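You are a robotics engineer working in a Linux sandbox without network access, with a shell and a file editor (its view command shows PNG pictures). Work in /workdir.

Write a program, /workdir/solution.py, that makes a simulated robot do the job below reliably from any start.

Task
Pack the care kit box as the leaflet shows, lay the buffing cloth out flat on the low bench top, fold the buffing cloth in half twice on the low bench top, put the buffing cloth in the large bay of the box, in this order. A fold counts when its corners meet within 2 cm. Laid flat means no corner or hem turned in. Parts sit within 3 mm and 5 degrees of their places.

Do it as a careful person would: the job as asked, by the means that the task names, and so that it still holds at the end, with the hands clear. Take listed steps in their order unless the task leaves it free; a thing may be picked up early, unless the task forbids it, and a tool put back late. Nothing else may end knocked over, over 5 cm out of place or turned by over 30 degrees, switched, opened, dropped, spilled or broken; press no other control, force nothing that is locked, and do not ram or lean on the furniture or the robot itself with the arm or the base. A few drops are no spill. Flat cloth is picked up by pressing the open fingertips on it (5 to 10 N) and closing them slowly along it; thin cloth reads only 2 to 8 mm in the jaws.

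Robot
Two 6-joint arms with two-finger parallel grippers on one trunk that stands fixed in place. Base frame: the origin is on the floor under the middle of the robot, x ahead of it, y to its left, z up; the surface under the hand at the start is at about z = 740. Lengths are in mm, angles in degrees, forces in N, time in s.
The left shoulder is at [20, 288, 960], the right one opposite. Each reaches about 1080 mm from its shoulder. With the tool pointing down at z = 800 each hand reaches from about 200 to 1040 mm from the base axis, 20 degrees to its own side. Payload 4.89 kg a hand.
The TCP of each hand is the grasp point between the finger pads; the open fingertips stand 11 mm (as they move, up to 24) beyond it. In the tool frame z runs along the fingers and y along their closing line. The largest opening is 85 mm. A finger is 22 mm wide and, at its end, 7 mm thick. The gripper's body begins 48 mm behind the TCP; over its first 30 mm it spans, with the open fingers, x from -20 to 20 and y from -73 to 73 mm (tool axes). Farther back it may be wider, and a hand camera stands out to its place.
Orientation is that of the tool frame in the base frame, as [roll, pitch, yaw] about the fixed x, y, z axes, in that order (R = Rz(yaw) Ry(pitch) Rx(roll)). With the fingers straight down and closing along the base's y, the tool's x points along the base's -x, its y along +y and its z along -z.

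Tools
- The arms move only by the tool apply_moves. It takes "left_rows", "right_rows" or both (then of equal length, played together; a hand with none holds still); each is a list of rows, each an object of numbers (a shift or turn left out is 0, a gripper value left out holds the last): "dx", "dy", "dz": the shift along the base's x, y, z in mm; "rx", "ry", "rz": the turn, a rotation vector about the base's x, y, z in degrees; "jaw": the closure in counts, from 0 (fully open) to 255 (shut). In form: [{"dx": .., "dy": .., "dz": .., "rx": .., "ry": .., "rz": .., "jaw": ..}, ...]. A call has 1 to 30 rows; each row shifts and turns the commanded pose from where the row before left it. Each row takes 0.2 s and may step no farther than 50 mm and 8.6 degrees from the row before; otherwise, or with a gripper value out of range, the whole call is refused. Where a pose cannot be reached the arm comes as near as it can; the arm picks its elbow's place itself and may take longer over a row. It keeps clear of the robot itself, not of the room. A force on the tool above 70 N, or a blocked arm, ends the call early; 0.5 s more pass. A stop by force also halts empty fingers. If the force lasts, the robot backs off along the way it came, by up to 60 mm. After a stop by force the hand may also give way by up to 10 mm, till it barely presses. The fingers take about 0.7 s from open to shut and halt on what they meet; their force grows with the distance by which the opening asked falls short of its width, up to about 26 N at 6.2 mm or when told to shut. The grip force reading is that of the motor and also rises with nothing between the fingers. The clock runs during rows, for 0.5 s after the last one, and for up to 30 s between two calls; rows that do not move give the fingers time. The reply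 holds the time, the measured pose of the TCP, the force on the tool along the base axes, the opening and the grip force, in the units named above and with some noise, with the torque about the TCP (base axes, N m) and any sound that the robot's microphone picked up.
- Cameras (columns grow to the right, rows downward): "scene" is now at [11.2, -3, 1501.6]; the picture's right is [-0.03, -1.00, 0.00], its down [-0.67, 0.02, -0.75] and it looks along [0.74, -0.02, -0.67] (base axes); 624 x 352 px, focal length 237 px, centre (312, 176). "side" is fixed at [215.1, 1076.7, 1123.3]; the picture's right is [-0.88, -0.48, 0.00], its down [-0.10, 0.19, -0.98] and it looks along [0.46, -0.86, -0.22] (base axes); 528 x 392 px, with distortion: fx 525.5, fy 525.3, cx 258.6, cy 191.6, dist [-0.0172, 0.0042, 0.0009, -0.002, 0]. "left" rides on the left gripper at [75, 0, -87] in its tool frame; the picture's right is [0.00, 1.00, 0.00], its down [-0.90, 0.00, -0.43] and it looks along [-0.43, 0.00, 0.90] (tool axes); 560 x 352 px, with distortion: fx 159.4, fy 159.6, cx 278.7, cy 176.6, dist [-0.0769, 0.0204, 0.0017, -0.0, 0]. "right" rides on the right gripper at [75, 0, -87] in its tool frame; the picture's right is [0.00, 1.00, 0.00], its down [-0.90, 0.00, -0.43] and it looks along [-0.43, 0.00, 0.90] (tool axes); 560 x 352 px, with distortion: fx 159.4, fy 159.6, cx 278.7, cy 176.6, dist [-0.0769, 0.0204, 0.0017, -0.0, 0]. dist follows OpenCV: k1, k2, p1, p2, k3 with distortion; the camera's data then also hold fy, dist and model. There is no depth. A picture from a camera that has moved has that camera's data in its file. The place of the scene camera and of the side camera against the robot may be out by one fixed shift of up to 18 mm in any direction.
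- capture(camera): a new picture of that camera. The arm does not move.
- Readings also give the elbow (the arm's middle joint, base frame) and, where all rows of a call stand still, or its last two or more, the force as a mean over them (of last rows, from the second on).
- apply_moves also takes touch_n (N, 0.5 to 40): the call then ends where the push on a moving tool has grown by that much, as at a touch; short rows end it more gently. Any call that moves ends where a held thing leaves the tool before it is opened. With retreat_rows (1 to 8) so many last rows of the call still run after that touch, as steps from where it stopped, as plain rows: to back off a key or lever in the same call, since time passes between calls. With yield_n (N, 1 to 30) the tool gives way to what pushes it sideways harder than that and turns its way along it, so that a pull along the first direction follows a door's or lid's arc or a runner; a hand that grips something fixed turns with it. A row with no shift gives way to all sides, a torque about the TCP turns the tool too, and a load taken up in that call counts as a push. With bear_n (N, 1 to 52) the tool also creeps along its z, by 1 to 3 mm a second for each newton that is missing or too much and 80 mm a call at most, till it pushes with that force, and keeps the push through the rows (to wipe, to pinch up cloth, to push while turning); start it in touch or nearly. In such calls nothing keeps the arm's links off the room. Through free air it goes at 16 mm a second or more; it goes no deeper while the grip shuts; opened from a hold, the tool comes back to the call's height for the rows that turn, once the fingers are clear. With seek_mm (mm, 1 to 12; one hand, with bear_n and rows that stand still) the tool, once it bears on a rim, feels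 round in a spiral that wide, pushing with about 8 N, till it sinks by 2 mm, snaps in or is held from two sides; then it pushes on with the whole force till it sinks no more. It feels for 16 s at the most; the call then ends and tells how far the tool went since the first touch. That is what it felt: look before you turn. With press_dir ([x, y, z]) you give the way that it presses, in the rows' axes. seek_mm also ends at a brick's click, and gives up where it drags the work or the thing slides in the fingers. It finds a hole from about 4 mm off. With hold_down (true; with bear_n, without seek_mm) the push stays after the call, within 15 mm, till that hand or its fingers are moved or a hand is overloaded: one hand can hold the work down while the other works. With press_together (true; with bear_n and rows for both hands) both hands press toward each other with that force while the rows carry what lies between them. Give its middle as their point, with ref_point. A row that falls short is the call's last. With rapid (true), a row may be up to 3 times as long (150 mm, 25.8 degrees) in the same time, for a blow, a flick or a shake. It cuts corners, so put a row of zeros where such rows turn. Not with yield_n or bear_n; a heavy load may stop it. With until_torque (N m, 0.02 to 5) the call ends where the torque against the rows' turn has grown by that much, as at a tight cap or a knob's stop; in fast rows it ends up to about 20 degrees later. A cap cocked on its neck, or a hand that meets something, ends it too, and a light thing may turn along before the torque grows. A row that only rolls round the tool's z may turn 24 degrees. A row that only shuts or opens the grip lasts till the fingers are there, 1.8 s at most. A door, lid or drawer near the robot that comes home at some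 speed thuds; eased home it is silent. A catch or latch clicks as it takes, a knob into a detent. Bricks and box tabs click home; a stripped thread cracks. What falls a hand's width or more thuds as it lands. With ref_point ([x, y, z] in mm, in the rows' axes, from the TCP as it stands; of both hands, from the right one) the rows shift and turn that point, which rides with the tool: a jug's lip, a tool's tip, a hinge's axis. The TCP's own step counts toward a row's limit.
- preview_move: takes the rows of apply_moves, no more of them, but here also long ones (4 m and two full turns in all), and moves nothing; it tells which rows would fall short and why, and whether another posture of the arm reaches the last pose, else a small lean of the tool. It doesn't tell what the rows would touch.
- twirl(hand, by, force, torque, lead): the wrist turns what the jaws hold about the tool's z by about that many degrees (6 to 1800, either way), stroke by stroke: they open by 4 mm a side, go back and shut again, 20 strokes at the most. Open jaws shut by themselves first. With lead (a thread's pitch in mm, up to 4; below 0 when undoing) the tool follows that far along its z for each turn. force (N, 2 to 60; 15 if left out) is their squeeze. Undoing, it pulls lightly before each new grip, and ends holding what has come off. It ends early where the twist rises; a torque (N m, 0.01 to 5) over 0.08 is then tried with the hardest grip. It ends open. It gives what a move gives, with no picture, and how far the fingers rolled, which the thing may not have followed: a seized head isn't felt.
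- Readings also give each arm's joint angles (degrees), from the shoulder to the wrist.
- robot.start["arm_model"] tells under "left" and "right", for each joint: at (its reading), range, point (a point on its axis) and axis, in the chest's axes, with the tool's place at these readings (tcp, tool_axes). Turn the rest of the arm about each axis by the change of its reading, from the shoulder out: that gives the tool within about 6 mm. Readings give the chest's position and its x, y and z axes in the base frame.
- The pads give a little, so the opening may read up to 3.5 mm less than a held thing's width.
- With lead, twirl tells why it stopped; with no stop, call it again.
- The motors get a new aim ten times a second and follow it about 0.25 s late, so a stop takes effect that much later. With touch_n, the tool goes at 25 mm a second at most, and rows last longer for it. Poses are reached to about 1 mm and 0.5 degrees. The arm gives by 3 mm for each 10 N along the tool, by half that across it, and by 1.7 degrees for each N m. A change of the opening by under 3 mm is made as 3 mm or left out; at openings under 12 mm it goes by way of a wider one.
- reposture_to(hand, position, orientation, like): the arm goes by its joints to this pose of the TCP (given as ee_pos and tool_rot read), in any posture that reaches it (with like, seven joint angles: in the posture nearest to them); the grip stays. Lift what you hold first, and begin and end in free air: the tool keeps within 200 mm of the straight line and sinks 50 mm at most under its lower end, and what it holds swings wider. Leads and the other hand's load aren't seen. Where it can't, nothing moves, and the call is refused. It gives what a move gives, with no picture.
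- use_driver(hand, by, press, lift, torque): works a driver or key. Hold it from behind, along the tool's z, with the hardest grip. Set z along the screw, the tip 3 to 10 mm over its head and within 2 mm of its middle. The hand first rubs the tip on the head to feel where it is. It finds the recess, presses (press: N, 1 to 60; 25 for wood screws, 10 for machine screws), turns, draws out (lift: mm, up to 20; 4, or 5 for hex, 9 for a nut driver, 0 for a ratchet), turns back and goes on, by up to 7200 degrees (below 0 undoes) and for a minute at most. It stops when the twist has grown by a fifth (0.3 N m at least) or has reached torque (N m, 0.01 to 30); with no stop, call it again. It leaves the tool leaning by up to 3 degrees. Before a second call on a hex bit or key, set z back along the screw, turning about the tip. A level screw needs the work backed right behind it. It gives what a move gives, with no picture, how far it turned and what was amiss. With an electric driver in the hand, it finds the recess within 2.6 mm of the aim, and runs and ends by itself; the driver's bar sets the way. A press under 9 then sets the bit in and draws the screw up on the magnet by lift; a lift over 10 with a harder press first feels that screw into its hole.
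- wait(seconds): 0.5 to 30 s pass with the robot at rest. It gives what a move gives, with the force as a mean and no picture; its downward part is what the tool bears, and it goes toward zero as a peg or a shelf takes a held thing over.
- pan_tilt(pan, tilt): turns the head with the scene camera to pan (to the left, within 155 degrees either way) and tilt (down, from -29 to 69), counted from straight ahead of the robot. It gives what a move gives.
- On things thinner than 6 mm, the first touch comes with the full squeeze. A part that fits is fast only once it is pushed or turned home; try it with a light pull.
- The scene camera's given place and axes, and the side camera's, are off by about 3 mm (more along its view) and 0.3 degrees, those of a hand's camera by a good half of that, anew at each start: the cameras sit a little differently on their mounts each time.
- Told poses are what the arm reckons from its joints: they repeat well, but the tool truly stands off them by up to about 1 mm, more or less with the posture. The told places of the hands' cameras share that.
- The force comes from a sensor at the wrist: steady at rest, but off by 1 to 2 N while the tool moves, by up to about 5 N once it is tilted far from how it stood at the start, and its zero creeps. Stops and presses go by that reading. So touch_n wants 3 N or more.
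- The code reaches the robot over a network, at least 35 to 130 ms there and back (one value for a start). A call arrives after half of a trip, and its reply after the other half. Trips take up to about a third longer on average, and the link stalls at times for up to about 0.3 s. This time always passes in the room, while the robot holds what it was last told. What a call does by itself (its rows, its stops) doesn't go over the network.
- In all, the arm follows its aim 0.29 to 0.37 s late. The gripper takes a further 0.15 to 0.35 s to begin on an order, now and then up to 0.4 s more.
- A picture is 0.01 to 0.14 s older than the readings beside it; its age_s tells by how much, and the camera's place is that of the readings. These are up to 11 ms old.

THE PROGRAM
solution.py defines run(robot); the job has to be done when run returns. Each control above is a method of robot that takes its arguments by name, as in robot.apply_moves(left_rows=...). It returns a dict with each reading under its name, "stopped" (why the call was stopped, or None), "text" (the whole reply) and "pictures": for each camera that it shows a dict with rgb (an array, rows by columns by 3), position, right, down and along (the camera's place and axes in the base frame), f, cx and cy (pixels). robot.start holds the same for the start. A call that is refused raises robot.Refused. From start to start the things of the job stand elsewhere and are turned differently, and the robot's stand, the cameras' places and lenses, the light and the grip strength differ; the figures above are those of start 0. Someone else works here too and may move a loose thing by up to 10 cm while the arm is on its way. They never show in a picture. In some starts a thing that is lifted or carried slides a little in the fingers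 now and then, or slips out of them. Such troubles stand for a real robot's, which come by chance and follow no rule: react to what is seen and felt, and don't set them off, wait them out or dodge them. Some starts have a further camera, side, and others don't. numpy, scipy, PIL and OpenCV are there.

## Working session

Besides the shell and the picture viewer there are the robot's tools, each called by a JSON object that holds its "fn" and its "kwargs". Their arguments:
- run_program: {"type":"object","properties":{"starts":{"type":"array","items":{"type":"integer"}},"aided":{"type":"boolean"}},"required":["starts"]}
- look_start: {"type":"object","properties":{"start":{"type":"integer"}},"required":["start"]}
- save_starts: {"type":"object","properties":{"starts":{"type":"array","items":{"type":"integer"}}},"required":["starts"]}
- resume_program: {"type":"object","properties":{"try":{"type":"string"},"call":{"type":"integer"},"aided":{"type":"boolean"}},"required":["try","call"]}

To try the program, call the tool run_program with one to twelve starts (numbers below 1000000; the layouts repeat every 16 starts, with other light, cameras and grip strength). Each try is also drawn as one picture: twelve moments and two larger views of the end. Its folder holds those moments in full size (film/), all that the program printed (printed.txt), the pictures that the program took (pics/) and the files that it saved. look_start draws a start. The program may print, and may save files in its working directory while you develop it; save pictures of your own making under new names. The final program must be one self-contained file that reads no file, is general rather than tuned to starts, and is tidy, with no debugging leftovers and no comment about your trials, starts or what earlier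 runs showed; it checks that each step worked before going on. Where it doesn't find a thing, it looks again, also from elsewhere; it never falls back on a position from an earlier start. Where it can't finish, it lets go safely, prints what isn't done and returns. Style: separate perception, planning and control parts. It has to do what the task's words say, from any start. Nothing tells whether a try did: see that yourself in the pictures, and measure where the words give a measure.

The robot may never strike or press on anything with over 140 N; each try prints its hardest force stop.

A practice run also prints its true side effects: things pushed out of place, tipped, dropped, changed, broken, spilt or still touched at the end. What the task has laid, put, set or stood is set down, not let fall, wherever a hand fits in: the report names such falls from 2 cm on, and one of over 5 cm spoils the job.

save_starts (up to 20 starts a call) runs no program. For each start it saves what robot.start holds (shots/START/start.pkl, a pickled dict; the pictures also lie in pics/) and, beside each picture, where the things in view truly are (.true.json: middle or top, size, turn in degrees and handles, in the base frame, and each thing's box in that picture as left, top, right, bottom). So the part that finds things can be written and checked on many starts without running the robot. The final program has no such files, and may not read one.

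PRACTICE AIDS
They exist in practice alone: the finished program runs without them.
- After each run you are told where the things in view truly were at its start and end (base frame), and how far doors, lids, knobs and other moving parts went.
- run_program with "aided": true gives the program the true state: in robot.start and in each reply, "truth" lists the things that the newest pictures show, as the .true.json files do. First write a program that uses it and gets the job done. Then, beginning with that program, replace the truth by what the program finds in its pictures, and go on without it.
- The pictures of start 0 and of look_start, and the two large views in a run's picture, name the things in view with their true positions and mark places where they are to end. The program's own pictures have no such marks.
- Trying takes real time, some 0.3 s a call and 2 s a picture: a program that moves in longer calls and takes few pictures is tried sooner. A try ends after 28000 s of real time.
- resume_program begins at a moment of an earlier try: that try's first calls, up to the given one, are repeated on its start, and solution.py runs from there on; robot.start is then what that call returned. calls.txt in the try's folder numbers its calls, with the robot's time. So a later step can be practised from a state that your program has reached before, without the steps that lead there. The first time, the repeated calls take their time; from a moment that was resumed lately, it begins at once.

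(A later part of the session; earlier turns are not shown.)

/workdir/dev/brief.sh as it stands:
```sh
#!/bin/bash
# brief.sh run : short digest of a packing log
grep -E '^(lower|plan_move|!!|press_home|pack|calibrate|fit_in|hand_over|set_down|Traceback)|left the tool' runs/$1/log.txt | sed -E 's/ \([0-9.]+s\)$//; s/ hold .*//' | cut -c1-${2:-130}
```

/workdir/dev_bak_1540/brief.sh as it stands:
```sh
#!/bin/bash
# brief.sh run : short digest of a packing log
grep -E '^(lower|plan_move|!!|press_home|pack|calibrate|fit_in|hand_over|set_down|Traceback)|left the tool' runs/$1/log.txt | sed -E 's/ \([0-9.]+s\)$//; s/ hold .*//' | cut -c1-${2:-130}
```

```bash
cd /workdir; cat dev/p46_cloth.py; cat dev/x_clog.py; cat dev/lib.py
```

```text
# ======================================================================================
# Control: handling the cloth
# ======================================================================================
PRESS_DOWN = [0, 0, -1]
HIGH_LOOK_Z = 1075.0


class ClothHands:
    """What the hands can do with the cloth."""

    def __init__(self, body, eyes, scene):
        self.body, self.eyes, self.scene = body, eyes, scene

    def find(self, height=HIGH_LOOK_Z, z=CLOTH_Z):
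        """Looks at the cloth from above till all its outline has been seen."""
        front = self.scene.front
        near = self.scene.cloth.mean(axis=0) if len(self.scene.cloth) else vec(front + 200, CLOTH_Y - 100, 0)
        hand, other = HANDS if near[1] > 60 else HANDS[::-1]
        self.eyes.park(other)
        region = (front - 70, -480), (front + 500, 480)
        look = lambda p, shift: self.eyes.look(hand, at_height(p + shift, height), at_height(p, BENCH_Z), yaws=(0, 30, -30))
        views = [look(near, side * (height - BENCH_Z) / 5 * Y) for side in (-1, 1)]
        for elsewhere in (vec(0, -220, 0), vec(0, 220, 0), vec(160, 0, 0), vec(-100, 0, 0)):
            outline = Outline(views, region, z)
            if outline and outline.sure.all():
                break
            views.append(look(outline.points[~outline.sure].mean(axis=0) if outline else near + elsewhere, 0 * Y))
        sight = ClothSight(views, region, z)
        if not sight.outline:
            raise Failed("the cloth wasn't found")
        self.scene.cloth = at_height(sight.outline.middle, BENCH_Z)[None]
        return sight

    def look_again(self, hand, corner, reach=25.0):
        """A corner as the hand's camera shows it from close by, or None."""
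        return Outline([self.eyes.view(hand)], around(corner.p, 90), corner.p[2]).corner_near(corner, reach)

    def pinch(self, hand, corner, later, inside=False):
        """Pinches up the cloth at a corner that is later to point along this bearing; returns the Pinch."""
        arm = self.body.arms[hand]
        pinch = plan_pinch(arm, corner, later)
        if pinch is None:
            raise Failed("the cloth is out of reach")
        self.eyes.travel(hand, tips_reaching(arm, at_height(corner.p, CLEAR_Z - 24), pinch.yaw), jaw=85)
        self.body.move(hand, pinch.tool.raised(65))
        outline = Outline([self.eyes.view(hand)], around(corner.p, 90))
        if not outline or outline.gaps([corner.p])[0] > 25 and not inside:
            raise Failed("the cloth has moved")
        seen = outline.corner_near(corner, 25)
        if seen:
            pinch = Pinch(pinch.tool.shifted(seen.p - corner.p), pinch.yaw, pinch.out)
        self.body.move(hand, pinch.tool.raised(50 if inside else 22), jaw=PINCH_OPENING)
        self.body.touch(hand, pinch.tool.raised(-10), 4)
        closing = [{"jaw": jaw_counts(opening)} for opening in np.linspace(PINCH_OPENING, 12, 5)[1:]]
        self.body.send({hand: closing + [{"jaw": 255}, {}]}, bear_n=6, press_dir=PRESS_DOWN)
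        self.body.move(hand, self.body.pose(hand).raised(20), step=15)
        if not self.has_cloth(hand):
            raise Failed("the cloth is not in the fingers")
        return pinch

    def tips(self, hand):
        return self.body.pose(hand).to_world(fingertip(0) * Z)

    def has_cloth(self, hand):
        return 0.15 < self.body.opening(hand) < 12 and self.body.squeeze(hand) > 1

    def carry(self, paths, step=30.0):
        """Moves hands that hold the cloth; they have to keep it."""
        self.body.go(paths, step=step)
        if not all(self.has_cloth(hand) for hand in paths):
            raise Failed("the cloth slipped from the fingers")

    def unpinch(self, hand):
        """Sets the pinched cloth on the bench and spreads its pleat by opening the fingers on it."""
        self.body.touch(hand, self.body.plumb(hand, 40), 3)
        opening = [{"jaw": jaw_counts(opening)} for opening in np.linspace(0, PINCH_OPENING, 5)[1:]]
        self.body.send({hand: opening + [{}]}, bear_n=3, press_dir=PRESS_DOWN)
        self.lift_off([hand])

    def set_hem(self, corners):
        """Lets go of a hem that is held just over the bench, and pats down its corners ({hand: point}), which keep some bend."""
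        self.body.send({hand: [{"jaw": jaw_counts(48)}, {}, {}] for hand in HANDS})
        self.body.go({hand: [self.body.pose(hand).backed(30)] for hand in HANDS}, step=15)
        toe, paths = toe_for(corners.values()) * 1.5, {hand: [] for hand in HANDS}
        for hand, (inset, z) in itertools.product(HANDS, ((22, 42), (22, 42), (21, 0), (21, 12), (8, 14), (8, 0), (8, 75))):
            tool = reachable_hem_tool(self.body.arms[hand], at_height(corners[hand] - inset * vec(1, SIDES[hand], 0), CLOTH_Z + z), 90, SIDES[hand], toe)
            paths[hand].append(tool.raised(11 * abs(tool.R[2, 0]) + 7 * abs(tool.R[2, 1]) - 0.5))
        self.body.go({hand: path[:2] for hand, path in paths.items()}, jaw=0)
        self.body.go({hand: path[2:] for hand, path in paths.items()}, step=7)

    def lift_off(self, hands):
        self.body.go({hand: [self.body.pose(hand).raised(70)] for hand in hands}, step=20)

    def slide(self, start, goal, presses, opening=0.0, force=4.0):
        """Presses the fingertips on the cloth and slides it along the bench (see slide_paths)."""
        paths = slide_paths(self.body.arms, start, goal, presses, self.scene.front)
        for hand in HANDS:
            if hand not in paths:
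                self.eyes.park(hand)
        for hand in sorted(paths, key=lambda hand: self.body.is_at(hand, PARKED[hand])):
            path = paths[hand] = [tool.backed(fingertip(opening) - fingertip(0)) for tool in paths[hand]]
            above = at_height(path[0].to_world(fingertip(opening) * Z), CLEAR_Z - 40)
            self.eyes.travel(hand, tips_reaching(self.body.arms[hand], above, presses[hand][1] + bearing(start.R[:, 0])), jaw=opening)
        self.body.go({hand: [path[0].raised(25)] for hand, path in paths.items()})
        for hand, path in paths.items():
            self.body.touch(hand, path[0].raised(-10), 3)
            path[:] = [tool.raised(self.body.aims[hand].p[2] - path[0].p[2]) for tool in path]
        self.body.follow(paths, step=14, bear_n=force, press_dir=PRESS_DOWN)
        self.lift_off(list(paths))
        self.scene.cloth = (goal @ start.inverse()).to_world(self.scene.cloth)

    def steer(self, hand, start, goal):
        """Slides and turns the cloth as a whole, with the open fingertips on either side of a point."""
        half_turn = wrap(bearing(start.R[:, 0]) - bearing(goal.R[:, 0])) / 2
        self.slide(start, goal, {hand: (np.zeros(3), half_turn - bearing(start.R[:, 0]))}, opening=85, force=5)

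    def draw_to_edge(self, ends, insets):
        """Drags the cloth by the ends of a hem till that stands out over the front edge; returns them there."""
        hem, length = hem_frame(ends)
        goal = level_pose((self.scene.front - OVERHANG, CLOTH_Y, CLOTH_Z), 0)
        presses = {hand: (vec(max(40, self.scene.front + 20 - end.p[0]), SIDES[hand] * (length / 2 - insets[hand] - 12), 0), 0.0) for hand, end in ends.items()}
        self.slide(hem, goal, presses)
        return {hand: self.end_at_edge(self.eyes.view(hand), end, SIDES[hand] * insets[hand]) for hand, end in sheet_ends(goal, (0, length)).items()}

    def end_at_edge(self, view, expected, inset, overhang=OVERHANG):
        """The end of a hem that has been drawn over the front edge, and is to be gripped inset to the right of it."""
        outline = Outline([view], around(expected.p, 110), CLOTH_Z - 4)
        y = (outline.corner_near(expected, 25) or expected).p[1]
        hem = outline.points[np.abs(outline.points[:, 1] - y + inset) < 8, 0]
        if not len(hem) or not -10 < self.scene.front - hem.min() - overhang < 13:
            raise Failed("the cloth's hem is not at the edge")
        return Corner(vec(hem.min(), y, CLOTH_Z), expected.out, expected.flaw)

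    def grip_hem(self, places, toe=0.0, opening=45.0, z=BENCH_Z - 1, overhang=OVERHANG):
        """Takes the hem that stands out over the front edge. Places are {hand: (y, the camera's side)}."""
        x = self.scene.front - 1 - toe / 6
        stages = [(x - overhang - 29, 860, 60), (x - overhang - 31, 800, 45), (x - overhang - 21, z + 12, HEM_PITCH + 3)]
        self.body.go({h: [hem_tool((sx, y, sz), pitch, 0, side, toe) for sx, sz, pitch in stages] for h, (y, side) in places.items()}, jaw=opening)
        self.body.go({h: [hem_tool((x, y, z), HEM_PITCH, 0, side, toe)] for h, (y, side) in places.items()}, step=15)
        self.body.send({hand: [{"jaw": 255}, {}] for hand in places})
        if not all(self.has_cloth(hand) for hand in places):
            raise Failed("the hem is not in the fingers")
        return {hand: vec(x, y, z) for hand, (y, _) in places.items()}

    def grip_ends(self, ends, insets):
        """Takes such a hem beside its ends ({hand: Corner}); returns the places of the fingertips, and the hands' toe."""
        places = {hand: end.p[1] - SIDES[hand] * insets[hand] for hand, end in ends.items()}
        toe = toe_for(places.values())
        return self.grip_hem({hand: (y, SIDES[hand]) for hand, y in places.items()}, toe), toe

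    def trail(self, hand, yaw):
        """Lets the cloth hang from one hand and trails it down along the bench."""
        start, tips = bearing(-self.body.pose(hand).R[:, 0]), self.tips(hand)
        way = lambda along, z: vec(self.scene.front + 140, CLOTH_Y - 25 + SIDES[hand] * along, z)
        stages = [(at_height(tips, max(tips[2], 860)), start), (way(30, 1130), start), (way(-120, 1140), yaw), (way(-170, 1135), yaw),
                  (way(-110, 1080), yaw), (way(170, BENCH_Z + 55), yaw), (way(195, BENCH_Z + 35), yaw)]
        self.carry({hand: [tips_reaching(self.body.arms[hand], p, yaw) for p, yaw in stages]})
        self.scene.cloth = way(0, BENCH_Z)[None]

    def drop(self):
        """Sets down what the hands hold, opens them and draws them back."""
        holding = [hand for hand in HANDS if self.has_cloth(hand)]
        for hand in HANDS:
            now = self.body.pose(hand)
            if hand not in holding[-1:]:
                self.body.set_jaw(hand, PINCH_OPENING)
                self.body.follow({hand: [now.backed(40), Pose(at_height(now.backed(40).p, max(now.p[2], CLEAR_Z)), now.R)]})
                self.body.follow({hand: [PARKED[hand]]})
            else:
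                holding = [hand]
        for hand in holding:
            with contextlib.suppress(Failed):
                if self.body.pose(hand).p[2] > BENCH_Z + 75:
                    self.trail(hand, 0.0)
            self.unpinch(hand)


class Spreader:
    """Lays the cloth out flat: hung from both hands, it is drawn onto the bench over the front edge."""
    ROUNDS = 14

    def __init__(self, hands):
        self.hands, self.body, self.eyes, self.scene = hands, hands.body, hands.eyes, hands.scene

    def spread(self):
        """Returns the near hem of the flat cloth."""
        trouble, before, stalls, tries = "it stays folded", 0.0, 0, 0
        for number in range(self.ROUNDS):
            try:
                sight = self.hands.find()
                hem, openness = best_hem(sight), sight.openness()
                if openness < min(before + 0.02, 0.95):
                    stalls += 1 if openness > 0.6 else 2
                before = 0.0
                if (block_distance(self.scene.places[BOX].to_local(sight.outline.points)[:, :2], BOX.half[:2]) < -5).sum() > 100:
                    self.fetch(sight)
                elif not hem or openness < 0.35 or stalls > 1:
                    stalls, tries = 0, tries + 1
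                    self.open_out(first_hold(sight, max(tries - 2, 0)))
                elif abs(bearing(hem_frame(hem)[0].R[:, 0])) > 60:
                    self.swing(sight, hem)
                elif openness > 0.95 and sight.unevenness() < 7.5 + number / 4 and sight.outline.points[:, 0].min() > self.scene.front:
                    return hem
                else:
                    self.turn_over(hem)
                    before = openness
            except Failed as failure:
                trouble = failure
                self.hands.drop()
        raise Failed(f"the cloth is not laid out flat ({trouble})")

    def fetch(self, sight):
        """Takes cloth that lies badly in or on the box back to the bare bench."""
        self.hands.pinch("left", Corner(sight.outline.core - 18 * X, -X, 9.0), 180, inside=True)
        self.hands.carry({"left": [tips_reaching(self.body.arms["left"], at_height(self.hands.tips("left"), 1120), 0)]})
        self.hands.trail("left", 0.0)
        self.hands.unpinch("left")

    def swing(self, sight, hem):
        """Turns the cloth so that a hem faces the robot."""
        frame = hem_frame(hem)[0]
        start = Pose(sight.outline.core, frame.R)
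        place = start.to_local(frame.p)
        self.hands.steer("right", start, level_pose((self.scene.front + 60 - place[0], CLOTH_Y - place[1] / 2, start.p[2]), 0))

    def open_out(self, corner):
        """Takes one corner, trails the cloth from it, takes a second hold, and lays the cloth."""
        if plan_pinch(self.body.arms["right"], corner, -90) is None:
            start = level_pose(corner.p - 45 * corner.out, 0)
            goal = start.shifted(130 * unit(vec(self.scene.front + 100, CLOTH_Y, start.p[2]) - start.p))
            self.hands.slide(start, goal, {"right": (np.zeros(3), 0.0)})
            return
        right = self.hands.pinch("right", corner, -90)
        self.hands.trail("right", right.yaw_for(-90))
        held = self.hands.tips("right")
        middle = at_height(held + 250 * Y, BENCH_Z)
        outline = Outline([self.eyes.look("left", at_height(middle, 1040), middle, yaws=(0, 30, -30))], around(middle, 220))
        if not outline:
            raise Failed("the trailing cloth is out of sight")
        second = second_hold(outline, held)
        swing = 90 - bearing(second.p - held)
        left = self.hands.pinch("left", second, bearing(second.out) + swing)
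        yaws = {"left": left.yaw + swing, "right": right.yaw_for(swing - 80)}
        self.lay(lambda hand, p, _: tips_reaching(self.body.arms[hand], p, yaws[hand]), CLOTH_Y - 25, 100, 25, stretch=80)
        for hand in HANDS:
            self.hands.unpinch(hand)

    def turn_over(self, hem):
        """Takes the cloth by a hem and lays it anew, so that the other corners hang out and pass over the edge."""
        insets = hem_insets(hem)
        ends = self.hands.draw_to_edge(hem, insets)
        tips, toe = self.hands.grip_ends(ends, insets)
        tool_at = lambda hand, p, pitch: reachable_hem_tool(self.body.arms[hand], p, pitch, SIDES[hand], toe)
        self.hands.carry({h: [tool_at(h, tips[h] + 16 * Z, HEM_PITCH), tool_at(h, tips[h] + vec(30, 0, 60), 35)] for h in HANDS}, step=20)
        self.lay(tool_at, CLOTH_Y, norm(tips["left"] - tips["right"]) / 2, OVERHANG)
        self.hands.set_hem({h: self.hands.tips(h) + (tips[h] - ends[h].p) * (1, -1, 0) + 3 * X for h in HANDS})

    def lay(self, tool_at, y, half, depth, stretch=0.0):
        """Lets the cloth hang from both hands, which hold it depth from its hem, and draws it onto the bench."""
        front = self.scene.front
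        both = lambda *stages: {h: [tool_at(h, vec(front + x, y + SIDES[h] * half, z), pitch) for x, z, pitch in stages] for h in HANDS}
        self.hands.carry(both((110, 900, 60), (60, 1045, 75)))
        if stretch:
            self.body.follow({hand: [self.body.aims[hand].shifted(SIDES[hand] * stretch * Y)] for hand in HANDS}, step=5, touch_n=3)
            half = norm(self.hands.tips("left") - self.hands.tips("right")) / 2 - 5
        end = CLOTH_SIDE - depth + 22
        self.hands.carry(both((-30, 1040, 75), (-30, 900, 75), (70, 800, 78), (end - 50, 770, 82), (end, 750, 86)))
        self.scene.cloth = vec(front + 160, CLOTH_Y, BENCH_Z)[None]


class Folder:
    """Folds the flat cloth twice, each time by a hem that stands out over the front edge, and lays it in the box."""
    ARC = ((0, 755, HEM_PITCH), (39, 790, 30), (108, 850, 55), (152, 845, 70), (224, 772, 84))     # the fingertips' x, z and pitch
    INSETS = dict.fromkeys(HANDS, HEM_INSET)
    DEPTH = 33.0        # the packet is gripped this far in, behind the springy loop of its last fold
    LAYING = ((135, 147, 60), (94, 123, 60), (36, 100, 60), (-1, 78, 60), (-27, 48, 63), (-42, 14, 67))       # along the bay, height, pitch
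    PATS = ((-30, 50), (-30, 6), (-36, 22), (-56, 24), (-56, 7), (-56, 70))

    def __init__(self, hands):
        self.hands, self.body, self.eyes, self.scene = hands, hands.body, hands.eyes, hands.scene

    def measure(self, folds):
        """The pose and size of the cloth; None unless it is the neat rectangle that so many folds make."""
        sight = self.hands.find(1000, CLOTH_Z + 3)
        return sheet_frame(sight.outline.sheet()) if sight.misfold(folds) < FOLD_LIMIT else None

    def fold_over(self, ends):
        """Grips the hem beside its ends ({hand: Corner}) and lays each on the corner across from it."""
        tips, toe = self.hands.grip_ends(ends, self.INSETS)
        tool_at = lambda hand, p, z, pitch: reachable_hem_tool(self.body.arms[hand], at_height(p, z), pitch, SIDES[hand], toe)
        self.hands.carry({h: [tool_at(h, tips[h] + x * X, z, pitch) for x, z, pitch in self.ARC] for h in HANDS}, step=20)
        targets = {}
        for hand in HANDS:
            expected = Corner(at_height(ends[hand].p + CLOTH_SIDE * X, CLOTH_Z + 1), heading(45 * SIDES[hand]), 0.0)
            targets[hand] = (self.hands.look_again(hand, expected, 35) or expected).p
        goals = landings(tips, {hand: ends[hand].p for hand in HANDS}, targets)
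        self.hands.carry({hand: [tool_at(hand, goals[hand], 751 + toe / 5, 86)] for hand in HANDS}, step=10)
        self.hands.set_hem(targets)
        self.scene.cloth = ((targets["left"] + targets["right"]) / 2 - FOLDED_SIDE / 2 * X)[None]

    def first_fold(self, hem):
        self.fold_over(self.hands.draw_to_edge(hem, self.INSETS))

    def to_edge(self, hand, sheet, size, y, overhang):
        """Slides folded cloth till its near edge stands out over the bench's; returns that edge's ends there."""
        goal = level_pose((self.scene.front - overhang + size[0] / 2, y, sheet.p[2]), 0)
        self.hands.steer(hand, sheet, goal)
        self.eyes.travel(hand, tips_down((self.scene.front + 46 - overhang, y, BENCH_Z + 85), 0))
        view = self.eyes.view(hand)
        return {h: self.hands.end_at_edge(view, end, SIDES[h] * HEM_INSET, overhang) for h, end in sheet_ends(goal, size).items()}

    def second_fold(self, strip, size):
        if size[0] < size[1]:
            strip, size = strip @ level_pose((0, 0, 0), 90), size[::-1]
        self.fold_over(self.to_edge("right", strip, size, CLOTH_Y, OVERHANG))

    def bay(self):
        """The pose of the middle of the large bay's floor, its x toward the right wall."""
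        return self.scene.places[BOX] @ level_pose((0, LARGE_BAY_Y, BOX.half[2] - BOX.depth), 180)

    def stow(self, packet, size):
        """Takes the packet by the middle of its last fold and lays it in the large bay, drawing it in over the rim."""
        y = hem_frame(self.to_edge("left", packet, size, 0.0, self.DEPTH))[0].p[1]
        tip = self.hands.grip_hem({"left": (y, -1)}, opening=58, z=BENCH_Z + 1, overhang=self.DEPTH)["left"]
        over = lambda along, z, pitch: hem_tool(self.bay().to_world((along, 0, z)), pitch, bearing(self.bay().R[:, 0]), -1)
        rise = [hem_tool(tip + vec(dx, 0, dz), pitch, 0, -1) for dx, dz, pitch in ((0, 16, HEM_PITCH), (20, 70, 40), (60, 190, 60))]
        self.hands.carry({"left": rise + [over(190, 195, 60), over(90, 215, 60)]}, step=25)
        view, box = self.eyes.view("left"), self.scene.places[BOX]
        if not (self.scene.refit_box([view], box) or self.scene.find_box([view], around(box.p, 130))):
            raise Failed("the box is out of sight")
        self.hands.carry({"left": [over(140, 195, 60)] + [over(*stage) for stage in self.LAYING]}, step=15)
        self.body.send({"left": [{"jaw": jaw_counts(28)}, {}, {}]})
        self.body.move("left", self.body.pose("left").backed(self.DEPTH + 35), step=15)
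        self.body.move("left", over(*self.PATS[0], 90), jaw=0)
        self.body.move("left", *(over(*pat, 90) for pat in self.PATS), step=7)
        self.scene.cloth = self.bay().p[None]

    def is_stowed(self):
        """Whether the packet lies neatly within the large bay."""
        sight = self.hands.find(1000, self.bay().p[2] + 6)
        return sight.misfold(2) < FOLD_LIMIT + 4 and np.abs(self.bay().to_local(sight.outline.points)[:, :2]).max() < BOX.bay[0] / 2 + 4
# cloth logging (development only)
def tc():
    t=CTX['truth'].get('buffing cloth'); return 'TRUE '+' '.join(rr(c,0) for c in t['own_corners'])+' top %.0f open %.2f'%(t['top_z'],t['lies_open']) if t else ''
def gaps():
    t=CTX['truth'].get('buffing cloth')
    if not t: return ''
    c=np.array(t['own_corners']); return 'GAPS '+rr(sorted(norm(c[i]-c[j]) for i,j in itertools.combinations(range(4),2)),0)
cs=lambda c:'%s %.0f f%.1f'%(rr(c.p[:2],0),bearing(c.out),c.flaw) if c else 'None'
tm=lambda r,s,*a,**k:'t=%.0f'%s.body.reading['time_s']
spy(ClothHands,'find',lambda r,s,*a:('open %.2f uneven %.1f '%(r.openness(),r.unevenness())+' | '.join(map(cs,r.corners[:4]))+' '+tc()) if not a else 'close')
spy(ClothHands,'pinch',lambda r,s,h,c,o,**k:'%s %s yaw %.0f lean %.0f o%.1f/%.0f %s'%(h,cs(c),r.yaw,angle_between(r.tool.R[:,2],-Z),s.body.opening(h),s.body.squeeze(h),tc()))
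spy(ClothHands,'look_again',lambda r,s,h,c,*a:'%s exp %s seen %s %s'%(h,cs(c),cs(r),tc()))
spy(ClothHands,'grip_hem',lambda r,s,*a,**k:' '.join('y%.0f o%.1f/%.0f'%(r[h][1],s.body.opening(h),s.body.squeeze(h)) for h in r))
spy(ClothHands,'slide'); spy(ClothHands,'drop'); spy(ClothHands,'trail',lambda r,s,h,y:'%s yaw %.0f'%(h,y))
for n in ('turn_over','open_out','swing','fetch'): spy(Spreader,n,tm)
spy(Spreader,'lay',lambda r,s,*a,**k:'apart %.0f'%norm(np.subtract(*(s.body.pose(h).to_world(24*Z) for h in HANDS)))); spy(Spreader,'spread',lambda r,s:'FLAT t=%.0f'%s.body.reading['time_s'])
spy(ClothSight,'misfold',lambda r,s,n:'%d %.1f %s %s'%(n,r,gaps(),tc()))
spy(Folder,'measure',lambda r,s,*a:r and '%s size %s'%(ps(r[0]),rr(r[1]))); spy(Folder,'stow',tm); spy(Folder,'fold_over',tm); spy(Folder,'is_stowed',lambda r,s:r)
spy(globals(),'best_hem',lambda r,s:r and 'L %s R %s'%(cs(r['left']),cs(r['right'])))
spy(ClothHands,'end_at_edge',lambda r,s,v,e,*a:'exp %s seen %s %s'%(cs(e),cs(r),tc()))
import glob,pickle,sys,os,json
sys.path.insert(0,'/workdir/dev')
for f in sorted(glob.glob('/workdir/dev/p[0-9]*.py')): exec(compile(open(f).read(),f,'exec'),globals())
from top import grid
from truth import truth
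NAMES={'box divider':DIVIDER,'well rack':RACK,'board oil bottle':BOTTLE,'beeswax tin':TIN,'wax applicator':APPLICATOR,'sanding cork':CORK,'care kit box':BOX,'care kit job board':BOARD}
def rpose(r,h): return Pose(vec(*r[h+'_ee_pos']),Rotation.from_euler('xyz',r[h+'_tool_rot'],degrees=True).as_matrix())
def mkview(e,mount=None):
    h=e.get('cam','right'); return View(e['pic'],mount,rpose(e['reading'],h),e['reading'][h+'_opening'])
def tpose(t):
    c=vec(*t['centre'])
    if 'job board' in t['name']: c[2]=744.5
    return Pose(c,turn(t['yaw']*Z)@turn(-t['tilt']*X))
def survey(s):
    d=pickle.load(open(f'/workdir/runs/008_start{s}/survey.pkl','rb')); return d['D'],d['T']
SV=(1,2,3,4,5,8,10,11)
def crop(v,c,r=40,k=4,draw=()):
    u=np.rint(v.project(c)).astype(int); im=cv2.copyMakeBorder(v.rgb[...,::-1].astype('u1'),2*r,2*r,2*r,2*r,0); u=np.clip(u,-r,v.size+r-1)
    im=cv2.resize(im[u[1]+r:u[1]+3*r,u[0]+r:u[0]+3*r],None,fx=k,fy=k,interpolation=cv2.INTER_CUBIC)
    for pts,col in draw:
        for q in np.reshape(pts,(-1,2)): cv2.circle(im,tuple(np.rint(((q-u+r+.5)*k-.5)*8).astype(int).tolist()),6,col,-1,cv2.LINE_AA,3)
    return im
def loadviews(run):
    out={}; f=open(f'/workdir/runs/{run}/views.pkl','rb')
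    while True:
        try: e=pickle.load(f)
        except EOFError: return out
        v=View(e['pic'],e['mount'] and Pose(*e['mount']),Pose(*e['tool']),e['opening']); v.e=e; v.tool=Pose(*e['tool']); out[e['n']]=v
SHAPES={s.name:s for s in (DIVIDER,RACK,BOTTLE,TIN,APPLICATOR,CORK,BOX,BOARD)}
def scene_of(v):
    sc=Scene(); sc.front=v.e['front']; sc.places={SHAPES[k]:Pose(*p) for k,p in v.e['places'].items()}; sc.packed=[SHAPES[k] for k in v.e['packed']]; return sc
def save(name,ims,cols=None):
    if isinstance(ims,list):
        cols=cols or len(ims); h=max(i.shape[0] for i in ims); w=max(i.shape[1] for i in ims)
        ims=[cv2.copyMakeBorder(i,0,h-i.shape[0],0,w-i.shape[1],0) for i in ims]
        while len(ims)%cols: ims.append(0*ims[0])
        ims=np.vstack([np.hstack(ims[i:i+cols]) for i in range(0,len(ims),cols)])
    cv2.imwrite('/tmp/'+name+'.png',ims)
bgr=lambda v: np.ascontiguousarray(v.rgb[...,::-1].astype('u1'))
```

```bash
cd /workdir; ls runs | grep 031; for s in 0 1 2 3 4 5 9 13; do echo "== $s"; dev/brief.sh 031_start$s 110 | grep -vE '^(calibrate|set_down|fit_in True|hand_over)' | sed -E 's/ TRUE.*//; s/ tool .*//' | awk '{printf "%s | ", $0} END{print ""}' | sed -E 's/press_home [a-z]+ True [^|]*\| //g; s/plan_move //g; s/lower //g' | cut -c1-1700; done
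```

```text
031_start0
031_start1
031_start13
031_start2
031_start3
031_start4
031_start5
031_start9
== 0
divider fit | divider True off [0.58 -0.35 -0.82] | pack divider DONE t=129 | rack fit | rack True off [0.29 -0.44 12.51] | press_home rack False [671.6 90.7 763.9] yaw 90.23 tilt 0.0 | rack set | rack fit | rack True off [0.15 0.17 5.93] | pack rack DONE t=249 | bottle fit | bottle True off [0.11 -0.59 0.81] | pack bottle DONE t=295 | tin fit | tin True off [-0.01 0.87 -0.84] | pack tin DONE t=338 | applicator set | applicator set | applicator fit | applicator True off [0.59 0.02 2.00] | pack applicator DONE t=440 | cork fit | cork True off [-0.31 0.74 0.19] | pack cork DONE t=483 | 
== 1

== 2
divider hand over |    . 57 103.9 r[669.9 -251.8 842.6] o0.0/25 F[-1.8 -0.1 -0.4] T[0.01 -0.24 -0.09]  stopped in row 7 (right han | !! hand_over FAILED a hand was stopped on its way | divider hand over | !! take FAILED the divider is not in the fingers | !! locate FAILED the divider wasn't found | divider set | divider fit | divider False off [0.99 -0.86 12.70] | divider False off [-0.64 0.56 13.23] | divider False off [-0.28 -1.25 12.71] | divider False off [0.11 0.19 12.50] | divider False off [-0.49 0.54 12.63] | divider False off [0.47 -0.44 12.62] | divider False off [1.62 0.08 12.27] | divider False off [-2.18 -0.79 12.42] | fit_in False | divider fit | divider True off [0.31 -0.86 -0.35] | pack divider DONE t=542 | rack set | rack fit | rack True off [-0.52 -0.11 6.13] | pack rack DONE t=628 | bottle set | !! set_down FAILED the right hand did not get to its place | bottle fit | bottle True off [0.14 -0.36 1.30] | pack bottle DONE t=742 | tin fit | tin True off [-0.25 0.16 -0.24] | pack tin DONE t=791 | applicator fit | applicator True off [-0.35 0.02 2.14] | pack applicator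 DONE t=828 | cork fit | cork True off [-0.29 -0.96 -0.33] | pack cork DONE t=875 | 
== 3
divider fit | divider True off [0.92 -0.08 0.04] | pack divider DONE t=133 | rack fit | rack True off [0.41 0.09 6.98] | pack rack DONE t=178 | bottle fit | bottle True off [0.32 -0.28 -0.01] | pack bottle DONE t=214 | tin fit | tin True off [-0.72 -0.55 -0.65] | pack tin DONE t=258 | applicator fit | applicator True off [1.11 0.42 1.87] | pack applicator DONE t=306 | cork set | !! set_down FAILED a hand was stopped on its way | cork fit | cork True off [-0.36 -0.66 -0.36] | pack cork DONE t=397 | 
== 4
divider hand over | divider fit |    . 86 165.5 r[702.7 93.9 830.0] o0.0/18 F[0.8 0.6 -0.3] T[-0.09 0.10 0.01]  stopped in row 11 (right hand):  | !! fit_in FAILED a hand was stopped on its way | !! locate FAILED the divider wasn't found | divider set |    . 136 260.2 r[670.2 -165.5 851.8] o0.0/16 F[0.3 0.9 -1.2] T[-0.15 -0.01 -0.01]  stopped in row 7 (right han | !! set_down FAILED a hand was stopped on its way | divider hand over | divider fit |    . 200 394.6 r[668.8 -168.2 787.8] o0.0/17 F[0.1 1.4 0.1] T[-0.21 -0.01 -0.02]  stopped in row 2 (right hand | !! fit_in FAILED a hand was stopped on its way | divider hand over | divider fit | divider False off [0.60 0.42 12.31] | divider False off [0.43 0.26 11.78] | divider False off [-0.40 0.31 12.01] | divider False off [0.55 -0.34 11.73] | divider False off [-0.56 -0.60 12.09] | divider False off [0.70 -0.28 11.89] | divider False off [1.77 0.18 11.63] | divider False off [-1.91 0.31 11.73] | fit_in False | divider fit | divider True off [0.32 -0.11 -0.46] | pack divider DONE t=661 | rack fit |    . 386 688.2 r[717.5 -386.7 849.3] o7.1/2 F[-0.2 1.2 0.7] T[-0.20 -0.06 0.00]  stopped in row 5 (right hand) | !! fit_in FAILED a hand was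 stopped on its way | rack fit | rack True off [0.87 -0.13 6.07] | pack rack DONE t=768 | bottle fit | bottle True off [0.56 -0.51 1.25] | pack bottle DONE t=809 | tin set | tin fit | tin True off [-0.25 -0.78 -0.03] | pack tin DONE t=880 | applicator fit | applicator True off [0.55 -0.03 1.47] | pack applicator DONE t=917 | cork fit | cork True off [1.83 -2.04 4.01] | pack cork DONE t=982 | 
== 5
divider fit |    . 74 143.6 r[651.8 -422.6 807.2] o0.0/22 F[0.9 -0.8 0.4] T[0.12 0.16 0.00]  stopped in row 2 (right hand):  | !! fit_in FAILED a hand was stopped on its way | divider fit | divider True off [-0.54 -0.48 -0.27] | pack divider DONE t=241 | rack fit | rack True off [-0.67 -0.03 1.61] | pack rack DONE t=286 | bottle fit | bottle True off [0.63 -0.34 0.47] | pack bottle DONE t=322 | tin set |    . 193 348.4 r[912.6 -318.2 852.0] o0.0/20 F[-0.1 -1.3 0.7] T[0.20 0.01 0.02]  stopped in row 4 (right hand) | !! set_down FAILED a hand was stopped on its way | tin set | !! set_down FAILED the right hand did not get to its place | tin fit | tin False off [-2.64 -1.15 13.55] | tin False off [-3.51 -0.70 13.29] | tin False off [-0.10 1.74 13.40] | fit_in False | !! locate FAILED the tin wasn't found | !! locate FAILED the tin wasn't found | !! locate FAILED the tin wasn't found | !! locate FAILED the tin wasn't found | !! locate FAILED the tin wasn't found | !! locate FAILED the tin wasn't found | !! locate FAILED the tin wasn't found | !! pack FAILED the tin is not in its place (the tin wasn't found) | 
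== 9
divider set |    . 57 115.2 r[711.7 -547.6 852.7] o0.0/21 F[-0.2 -0.2 0.0] T[0.03 -0.03 0.00]  stopped in row 4 (right hand) | !! set_down FAILED a hand was stopped on its way | divider set | divider fit | divider True off [0.20 0.01 1.09] | pack divider DONE t=227 | rack fit | rack True off [-0.67 0.23 6.47] | pack rack DONE t=279 | bottle fit |    . 156 298.4 r[821.3 -470.5 881.9] o0.0/20 F[-0.6 -0.9 -0.4] T[0.14 -0.09 -0.01]  stopped in row 5 (right ha | !! fit_in FAILED a hand was stopped on its way | bottle fit | bottle True off [-0.51 -0.04 0.90] | pack bottle DONE t=370 | tin fit | tin True off [-0.40 -0.92 -1.05] | pack tin DONE t=413 | applicator fit | applicator True off [-0.35 -0.51 1.71] | pack applicator DONE t=452 | cork fit | cork True off [0.54 0.28 -1.01] | pack cork DONE t=490 | 
== 13
divider fit | divider True off [0.56 0.41 3.52] | pack divider DONE t=178 | rack fit |    . 102 205.7 r[741.0 -487.5 807.2] o41.6/0 F[0.0 -0.4 1.3] T[0.07 -0.03 0.02]  stopped in row 2 (right hand) | !! fit_in FAILED a hand was stopped on its way | rack fit | rack True off [-0.04 -0.31 5.76] | pack rack DONE t=289 | bottle fit | bottle True off [0.68 -0.26 0.94] | pack bottle DONE t=333 | tin fit | tin True off [0.70 -0.59 -0.57] | pack tin DONE t=378 | applicator set | applicator set | applicator fit | applicator True off [0.40 0.25 1.19] | pack applicator DONE t=485 | cork fit | cork True off [-0.89 -0.14 -1.52] | pack cork DONE t=532 | 
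```

```bash
cd /workdir; ls runs/031_start4; tail -5 runs/031_start4/calls.txt; cat runs/031_start4/printed.txt; grep -n "left the tool\|stopped in row" runs/031_start4/log.txt | cut -c1-260 | head -8
```

```text
calls.txt
film
film.png
log.txt
pics
printed.txt
solution.py
views.pkl
560 980.4 s apply_moves
561 981.7 s apply_moves
562 983.1 s apply_moves
563 984.6 s apply_moves
564 985.9 s apply_moves
95:   . 71 133.5 l[671.6 -111.7 774.6] o8.0/22 F[-0.5 -0.2 1.0] T[-0.01 -0.07 0.04] {'touch_n': 4} stopped in row 1 (left hand): the force on the tool changed by as much as was asked; the c
115:   . 86 165.5 r[702.7 93.9 830.0] o0.0/18 F[0.8 0.6 -0.3] T[-0.09 0.10 0.01]  stopped in row 11 (right hand): the held thing left the tool; the commanded pose is now th
182:   . 136 260.2 r[670.2 -165.5 851.8] o0.0/16 F[0.3 0.9 -1.2] T[-0.15 -0.01 -0.01]  stopped in row 7 (right hand): the held thing left the tool; the commanded pose is now the
248:   . 186 364.7 l[670.3 -112.3 774.0] o8.0/23 F[-0.8 0.2 1.1] T[0.01 -0.12 -0.01] {'touch_n': 4} stopped in row 2 (left hand): the force on the tool changed by as much as was asked; the c
267:   . 200 394.6 r[668.8 -168.2 787.8] o0.0/17 F[0.1 1.4 0.1] T[-0.21 -0.01 -0.02]  stopped in row 2 (right hand): the held thing left the tool; the commanded pose is now the
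333:   . 250 498.8 l[671.4 -229.5 775.1] o8.0/22 F[-0.8 0.2 0.6] T[0.03 -0.05 0.03] {'touch_n': 4} stopped in row 1 (left hand): the force on the tool changed by as much as was asked; the c
377:   . 274 540.0 r[702.0 92.9 802.4] o8.0/21 F[0.2 0.7 -0.6] T[-0.09 -0.02 0.02] {'touch_n': 3} stopped in row 4 (right hand): the force on the tool changed by as much as was asked; the 
380:   . 277 545.7 r[701.8 92.8 790.1] o8.0/22 F[0.5 1.4 -0.7] T[-0.13 0.09 0.00] {'touch_n': 6} stopped in row 4 (right hand): the force on the tool changed by as much as was asked; the 
```

```bash
cd /workdir; grep -n -A60 "plan_move divider fit" runs/031_start2/log.txt | sed -n 1,75p | cut -c1-200
```

```text
232:plan_move divider fit tool [650.7 -197.0 772.3] z[0.01 -0.00 -1.00] x[-0.00 -1.00 0.00] open 28 hold [0.0 0.0 18.9] goal [700.3 86.9 758.9] yaw -89.79 tilt 0.0 (0.1s)
233-   . 166 356.5 r[650.3 -197.2 900.0] o29.2/0 F[-1.0 0.0 0.0]  
234-   . 167 357.8 r[650.6 -197.1 837.2] o29.2/0 F[-1.0 -0.7 0.8]  
235-   view 168 right [648 -273 926]
236-   . 169 359.1 r[650.2 -197.1 802.4] o29.2/0 F[-0.7 -0.8 0.5]  
237-   . 170 361.2 r[650.4 -197.4 772.3] o29.2/0 F[-0.6 -1.0 0.6] {'touch_n': 6} 
238-   . 171 362.9 r[650.4 -197.4 772.3] o8.1/31 F[-0.7 -0.7 0.6]  
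239-take [-0.53 0.00 18.91][0.14 -0.07 0.07] (0.1s)
240-   . 172 364.1 r[650.3 -197.1 787.5] o8.1/31 F[-0.4 -0.6 -1.0]  
241-   . 173 370.2 r[700.9 88.3 829.0] o8.1/30 F[-1.0 -0.7 -0.2]  
242-   view 174 right [702 163 918]
243-check_hold [-0.38 0.19 18.91][0.14 -0.07 -0.03] sup 1.00/18 (0.0s)
244-refit_box True sup 1.00/136 [768.8 87.4 756.1] yaw 90.22 tilt 0.0 TRUE [769 88 756] y90 t0 (0.1s)
245-sight seat [700.8 87.2 759.1] yaw 90.22 tilt 0.0 rel [0.79 -0.42 50.97] 0.11 (0.1s)
246-   view 175 right [702 163 918]
247-check_hold [-0.55 0.13 18.91][0.14 -0.07 -0.05] sup 1.00/18 (0.0s)
248-refit_box True sup 0.98/133 [768.7 87.4 756.1] yaw 90.22 tilt 0.0 TRUE [769 88 756] y90 t0 (0.1s)
249-sight seat [700.7 87.2 759.1] yaw 90.22 tilt 0.0 rel [0.59 -0.45 51.00] 0.13 (0.2s)
250-   . 176 371.8 r[700.7 88.3 809.2] o8.1/31 F[-1.7 -0.7 0.3]  
251-   view 177 right [702 163 898]
252-check_hold [-0.54 0.57 18.90][0.14 -0.06 -0.14] sup 0.89/16 (0.0s)
253-refit_box True sup 1.00/125 [768.8 87.0 756.1] yaw 90.26 tilt 0.0 TRUE [769 88 756] y90 t0 (0.1s)
254-sight seat [700.8 86.7 759.1] yaw 90.26 tilt 0.0 rel [1.09 -0.54 31.20] 0.19 (0.2s)
255-   . 178 373.2 r[700.8 88.3 809.2] o8.1/31 F[-1.6 -0.5 0.0]  
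256-   view 179 right [702 163 898]
257-check_hold [-0.45 0.48 18.89][0.14 -0.05 -0.13] sup 0.89/16 (0.0s)
258-refit_box True sup 1.00/125 [768.8 87.0 756.1] yaw 90.25 tilt 0.0 TRUE [769 88 756] y90 t0 (0.1s)
259-sight seat [700.8 86.7 759.1] yaw 90.25 tilt 0.0 rel [1.16 -0.54 31.26] 0.18 (0.1s)
260-   . 180 374.5 r[700.8 88.3 809.2] o8.1/31 F[-1.5 -0.8 0.3]  
261-   view 181 right [702 163 898]
262-check_hold [0.11 0.47 18.88][0.14 -0.04 -0.13] sup 0.94/15 (0.0s)
263-refit_box True sup 1.00/125 [768.8 87.0 756.2] yaw 90.26 tilt 0.0 TRUE [769 88 756] y90 t0 (0.1s)
264-sight seat [700.8 86.7 759.1] yaw 90.26 tilt 0.0 rel [1.72 -0.58 31.20] 0.17 (0.1s)
265-   . 182 375.9 r[700.8 87.0 809.1] o8.1/31 F[-1.1 -0.9 0.3]  
266-   . 183 377.3 r[701.3 87.3 803.2] o8.1/31 F[-1.3 -0.5 -0.7] T[0.06 -0.18 -0.01] {'touch_n': 3} stopped in row 4 (right hand): the force on the tool changed by as much as was asked; the 
267-   . 184 380.4 r[700.9 87.9 802.0] o8.1/31 F[-0.6 -0.5 -0.3]  
268-   . 185 381.7 r[700.9 87.8 796.2] o8.1/31 F[-1.4 0.2 3.1] {'touch_n': 4} 
269-   . 186 383.1 r[701.1 87.7 790.7] o8.1/31 F[-0.2 -0.4 0.8] T[0.04 -0.09 0.01] {'touch_n': 6} stopped in row 4 (right hand): the force on the tool changed by as much as was asked; the 
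270-lower divider False off [0.99 -0.86 12.70] (0.0s)
271-   . 187 384.6 r[701.0 86.9 808.6] o8.1/31 F[-0.4 -0.5 -0.7]  
272-   view 188 right [703 162 898]
273-check_hold [-0.50 0.41 18.89][0.14 -0.05 0.04] sup 1.00/19 (0.0s)
274-refit_box True sup 1.00/127 [769.2 88.4 756.3] yaw 89.89 tilt 0.0 TRUE [769 89 756] y90 t0 (0.1s)
275-sight seat [701.2 88.5 759.2] yaw 89.89 tilt 0.0 rel [-2.04 -0.29 30.49] -0.03 (0.1s)
276-   . 189 386.0 r[699.9 88.5 809.0] o8.1/31 F[-1.6 -2.2 -1.0]  
277-   view 190 right [702 163 898]
278-check_hold [-1.78 0.42 18.89][0.14 -0.06 0.17] sup 0.83/15 (0.0s)
279-refit_box True sup 0.99/125 [769.3 88.3 756.3] yaw 89.90 tilt 0.0 TRUE [769 89 756] y90 t0 (0.1s)
280-sight seat [701.3 88.5 759.2] yaw 89.90 tilt 0.0 rel [-1.70 0.89 30.88] -0.17 (0.1s)
281-   . 191 387.3 r[700.3 90.1 809.3] o8.1/31 F[-0.8 -2.7 0.4]  
282-   view 192 right [701 164 899]
283-check_hold [-1.90 0.32 18.90][0.14 -0.06 0.18] sup 0.83/15 (0.0s)
284-refit_box True sup 1.00/126 [769.1 89.8 756.3] yaw 89.59 tilt 0.0 TRUE [769 90 756] y89 t0 (0.1s)
285-sight seat [701.1 90.3 759.2] yaw 89.59 tilt 0.0 rel [-1.89 0.35 31.14] 0.53 (0.2s)
286-   . 193 388.7 r[700.0 91.8 809.5] o8.1/31 F[-0.6 -2.4 0.4]  
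287-   view 194 right [702 166 899]
288-check_hold [-2.15 0.41 18.90][0.14 -0.06 0.16] sup 1.00/18 (0.0s)
289-refit_box True sup 0.99/126 [769.0 90.8 756.2] yaw 89.27 tilt 0.0 TRUE [769 92 756] y89 t0 (0.1s)
290-sight seat [701.0 91.7 759.2] yaw 89.27 tilt 0.0 rel [-1.91 0.47 31.41] 0.37 (0.1s)
291-   . 195 390.0 r[700.0 93.2 808.8] o8.1/31 F[-1.4 -2.9 0.6]  
292-   . 196 391.8 r[700.1 93.6 796.2] o8.1/32 F[-0.3 -3.1 1.1] {'touch_n': 3} 
--
467:plan_move divider fit tool [649.5 -114.5 771.7] z[0.02 0.00 -1.00] x[-0.01 1.00 0.00] open 28 hold [0.0 0.0 18.9] goal [702.4 89.2 758.9] yaw 90.36 tilt 0.0 (0.1s)
468-   . 289 508.6 r[648.5 -115.6 900.9] o28.9/0 F[-0.1 0.0 0.1]  
469-   . 290 509.9 r[648.1 -114.1 836.6] o28.9/0 F[-0.9 -0.3 0.9]  
470-   view 291 right [648 -40 926]
471-   . 292 511.2 r[649.2 -114.5 801.3] o28.9/0 F[-0.5 -0.7 -0.1]  
472-   . 293 513.3 r[649.5 -114.5 771.2] o28.9/0 F[-0.8 0.3 0.0] {'touch_n': 6} 
473-   . 294 515.1 r[649.5 -114.5 771.2] o8.1/30 F[-1.0 0.3 -0.1]  
474-take [0.11 0.00 18.24][0.03 -0.19 0.02] (0.1s)
475-   . 295 516.2 r[649.1 -114.6 786.1] o8.1/32 F[-0.9 -0.5 0.3]  
476-   . 296 519.1 r[701.2 89.7 827.3] o8.1/30 F[-1.0 -1.0 0.3]  
477-   view 297 right [702 164 917]
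478-check_hold [-0.25 0.36 18.23][0.03 -0.19 0.06] sup 1.00/18 (0.0s)
479-refit_box True sup 0.99/133 [770.1 88.7 756.0] yaw 90.48 tilt 0.0 TRUE [770 89 756] y90 t0 (0.1s)
```

```bash
cd /workdir; grep -vE '^   \. ' runs/031_start1/log.txt | cut -c1-190 | sed -n 1,70p; tail -3 runs/031_start1/log.txt | cut -c1-200; cat runs/031_start1/printed.txt; cat dev/t_find.py | head -40
```

```text
   view 3 left [781 130 1079]
   view 5 left [741 -0 1079]
refit_box True sup 0.97/392 [830.5 56.7 754.6] yaw -47.97 tilt 0.0 TRUE [834 56 756] y132 t0 (0.1s)
   view 7 left [810 18 975]
   view 9 left [810 68 976]
   view 11 left [832 117 976]
   view 13 left [831 56 975]
refit_box True sup 1.00/330 [831.1 56.8 754.9] yaw -47.95 tilt 0.0 TRUE [834 56 756] y132 t0 (0.1s)
refit_box True sup 1.00/616 [834.5 56.1 756.0] yaw -47.72 tilt 0.0 TRUE [834 56 756] y132 t0 (0.2s)
calibrate left True [0.2 2.2 0.3][-0.28 -0.12 -0.31] front 611.25 (1.2s)
   view 15 left [836 57 1026]
refit_box True sup 0.99/160 [834.3 55.8 755.9] yaw 132.21 tilt 0.0 TRUE [834 56 756] y132 t0 (0.1s)
   view 24 left [774 89 1026]
refit_box True sup 1.00/150 [771.9 90.0 756.0] yaw 90.09 tilt 0.0 TRUE [772 90 756] y90 t0 (0.1s)
slide_box  (0.3s)
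   view 27 right [771 91 1026]
refit_box True sup 1.00/177 [771.0 91.5 755.0] yaw 90.13 tilt 0.0 TRUE [772 90 756] y90 t0 (0.1s)
   view 29 right [772 40 978]
   view 31 right [771 90 977]
   view 33 right [752 134 977]
   view 35 right [770 91 977]
refit_box True sup 0.99/258 [770.2 90.7 755.4] yaw 90.09 tilt 0.0 TRUE [772 90 756] y90 t0 (0.1s)
refit_box True sup 0.99/520 [771.7 89.6 756.0] yaw 90.12 tilt 0.0 TRUE [772 90 756] y90 t0 (0.2s)
calibrate right True [-1.1 1.5 -0.0][-0.08 0.10 0.04] front 611.25 (1.1s)
   view 37 right [722 -130 1031]
   view 39 right [722 -380 1031]
   view 41 right [722 -620 1031]
   view 43 right [862 -619 1031]
   view 45 right [862 -379 1031]
refit_part rack [37, 39, 41, 43, 45] sup 0.47/136 [742.3 -508.7 766.6] yaw 87.88 tilt 0.4 col 1.01 TRUE [740 -544 767] y-92 t0 (3.2s)
refit_part bottle [37, 39, 41, 43, 45] sup 0.87/127 [837.8 -602.4 794.8] yaw 0.00 tilt 0.6 col 1.13 TRUE [837 -602 794] y-126 t0 (1.3s)
refit_part tin [37, 39, 41, 43, 45] sup 0.67/146 [864.1 -399.7 758.6] yaw -86.72 tilt 90.0 col 0.89 TRUE [863 -399 759] y3 t90 (2.1s)
refit_part divider [37, 39, 41, 43, 45] sup 0.80/179 NO [645.0 -473.6 765.2] yaw 86.84 tilt 25.8 TRUE [647 -458 762] y-92 t0 (1.0s)
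refit_part applicator [37, 39, 41, 43, 45] sup 0.42/23 [909.1 -589.2 769.2] yaw -158.90 tilt 24.7 col 1.77 TRUE [909 -591 776] y-44 t0 (1.0s)
refit_part cork [37, 39, 41, 43, 45] sup 0.85/160 [991.5 -432.4 753.1] yaw 5.03 tilt 88.7 col 1.61 TRUE [990 -432 753] y94 t90 (1.5s)
   view 47 right [722 80 1030]
   view 49 right [722 -250 1031]
   view 51 right [722 -499 1031]
   view 53 right [862 -499 1031]
   view 55 right [862 -249 1031]
refit_part divider [37, 39, 41, 43, 45, 47, 49, 51, 53, 55] sup 0.13/16 NO [645.3 -461.4 765.6] yaw 86.96 tilt 25.3 TRUE [647 -458 762] y-92 t0 (3.6s)
refit_part divider [37, 39, 41, 43, 45, 47, 49, 51, 53, 55] sup 0.13/16 NO [645.3 -461.4 765.6] yaw 86.96 tilt 25.3 TRUE [647 -458 762] y-92 t0 (3.6s)
   . 56 103.6 l[469.1 470.3 979.1] o85.2/0 F[0.1 -0.2 -0.6]  
   . 57 104.7 r[861.6 -174.9 942.8] o85.2/0 F[0.2 -0.5 -0.1]  
Not done: the divider wasn't found
exec(open('/workdir/dev/lib.py').read())
import time
INV={v:k for k,v in NAMES.items()}
for s in map(int,sys.argv[1:]):
    D,T=survey(s); R=[e for e in D if e['cam']=='right']; V=[mkview(e) for e in R if e['tag']=='rsurvey']; sc=Scene(); sc.front=610; t0=time.time()
    L=[mkview(e) for e in D if e['cam']=='left']; ok=sc.find_box(L[:1],((700,-100),(1000,350))); M=fit_mount(L,level_pose(at_height(sc.places[BOX].p,756),bearing(sc.places[BOX].R[:,0])))
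    print(s,'box',ok,(sc.places[BOX].p-tpose(T['care kit box']).p).round(1),M and (M.p.round(1),turn_of(M.R).round(2)),'%.1fs'%(time.time()-t0))
    for sh in (RACK,BOTTLE,DIVIDER,CORK,TIN,APPLICATOR):
        t0=time.time(); ok=sc.find_part(sh,V,((600,-780),(1100,-260))); t=T[INV[sh]]
        if not ok: print('   NOT FOUND',sh.name); continue
        P=sc.places[sh]; out='   %-10s %s tilt %.0f (%d) col %.2f %.1fs'%(sh.name,(P.p-tpose(t).p).round(1),tilt_of(P),t['tilt'],colour_match(sh,V,P),time.time()-t0)
        C=[mkview(e) for e in R if e['tag']==INV[sh]]; ok=sc.refit_part(sh,C,P); P=sc.places[sh]
        print(out,'| close',ok,(P.p-tpose(t).p).round(1),'tilt %.0f col %.2f'%(tilt_of(P),colour_match(sh,C,P)),'flip %.2f'%colour_match(sh,C,Pose(P.p,P.R@turn(180*X))) if sh is TIN else '','away %.1f'%max(colour_match(sh,C,P.shifted(45*heading(a))) for a in range(0,360,45)))
```

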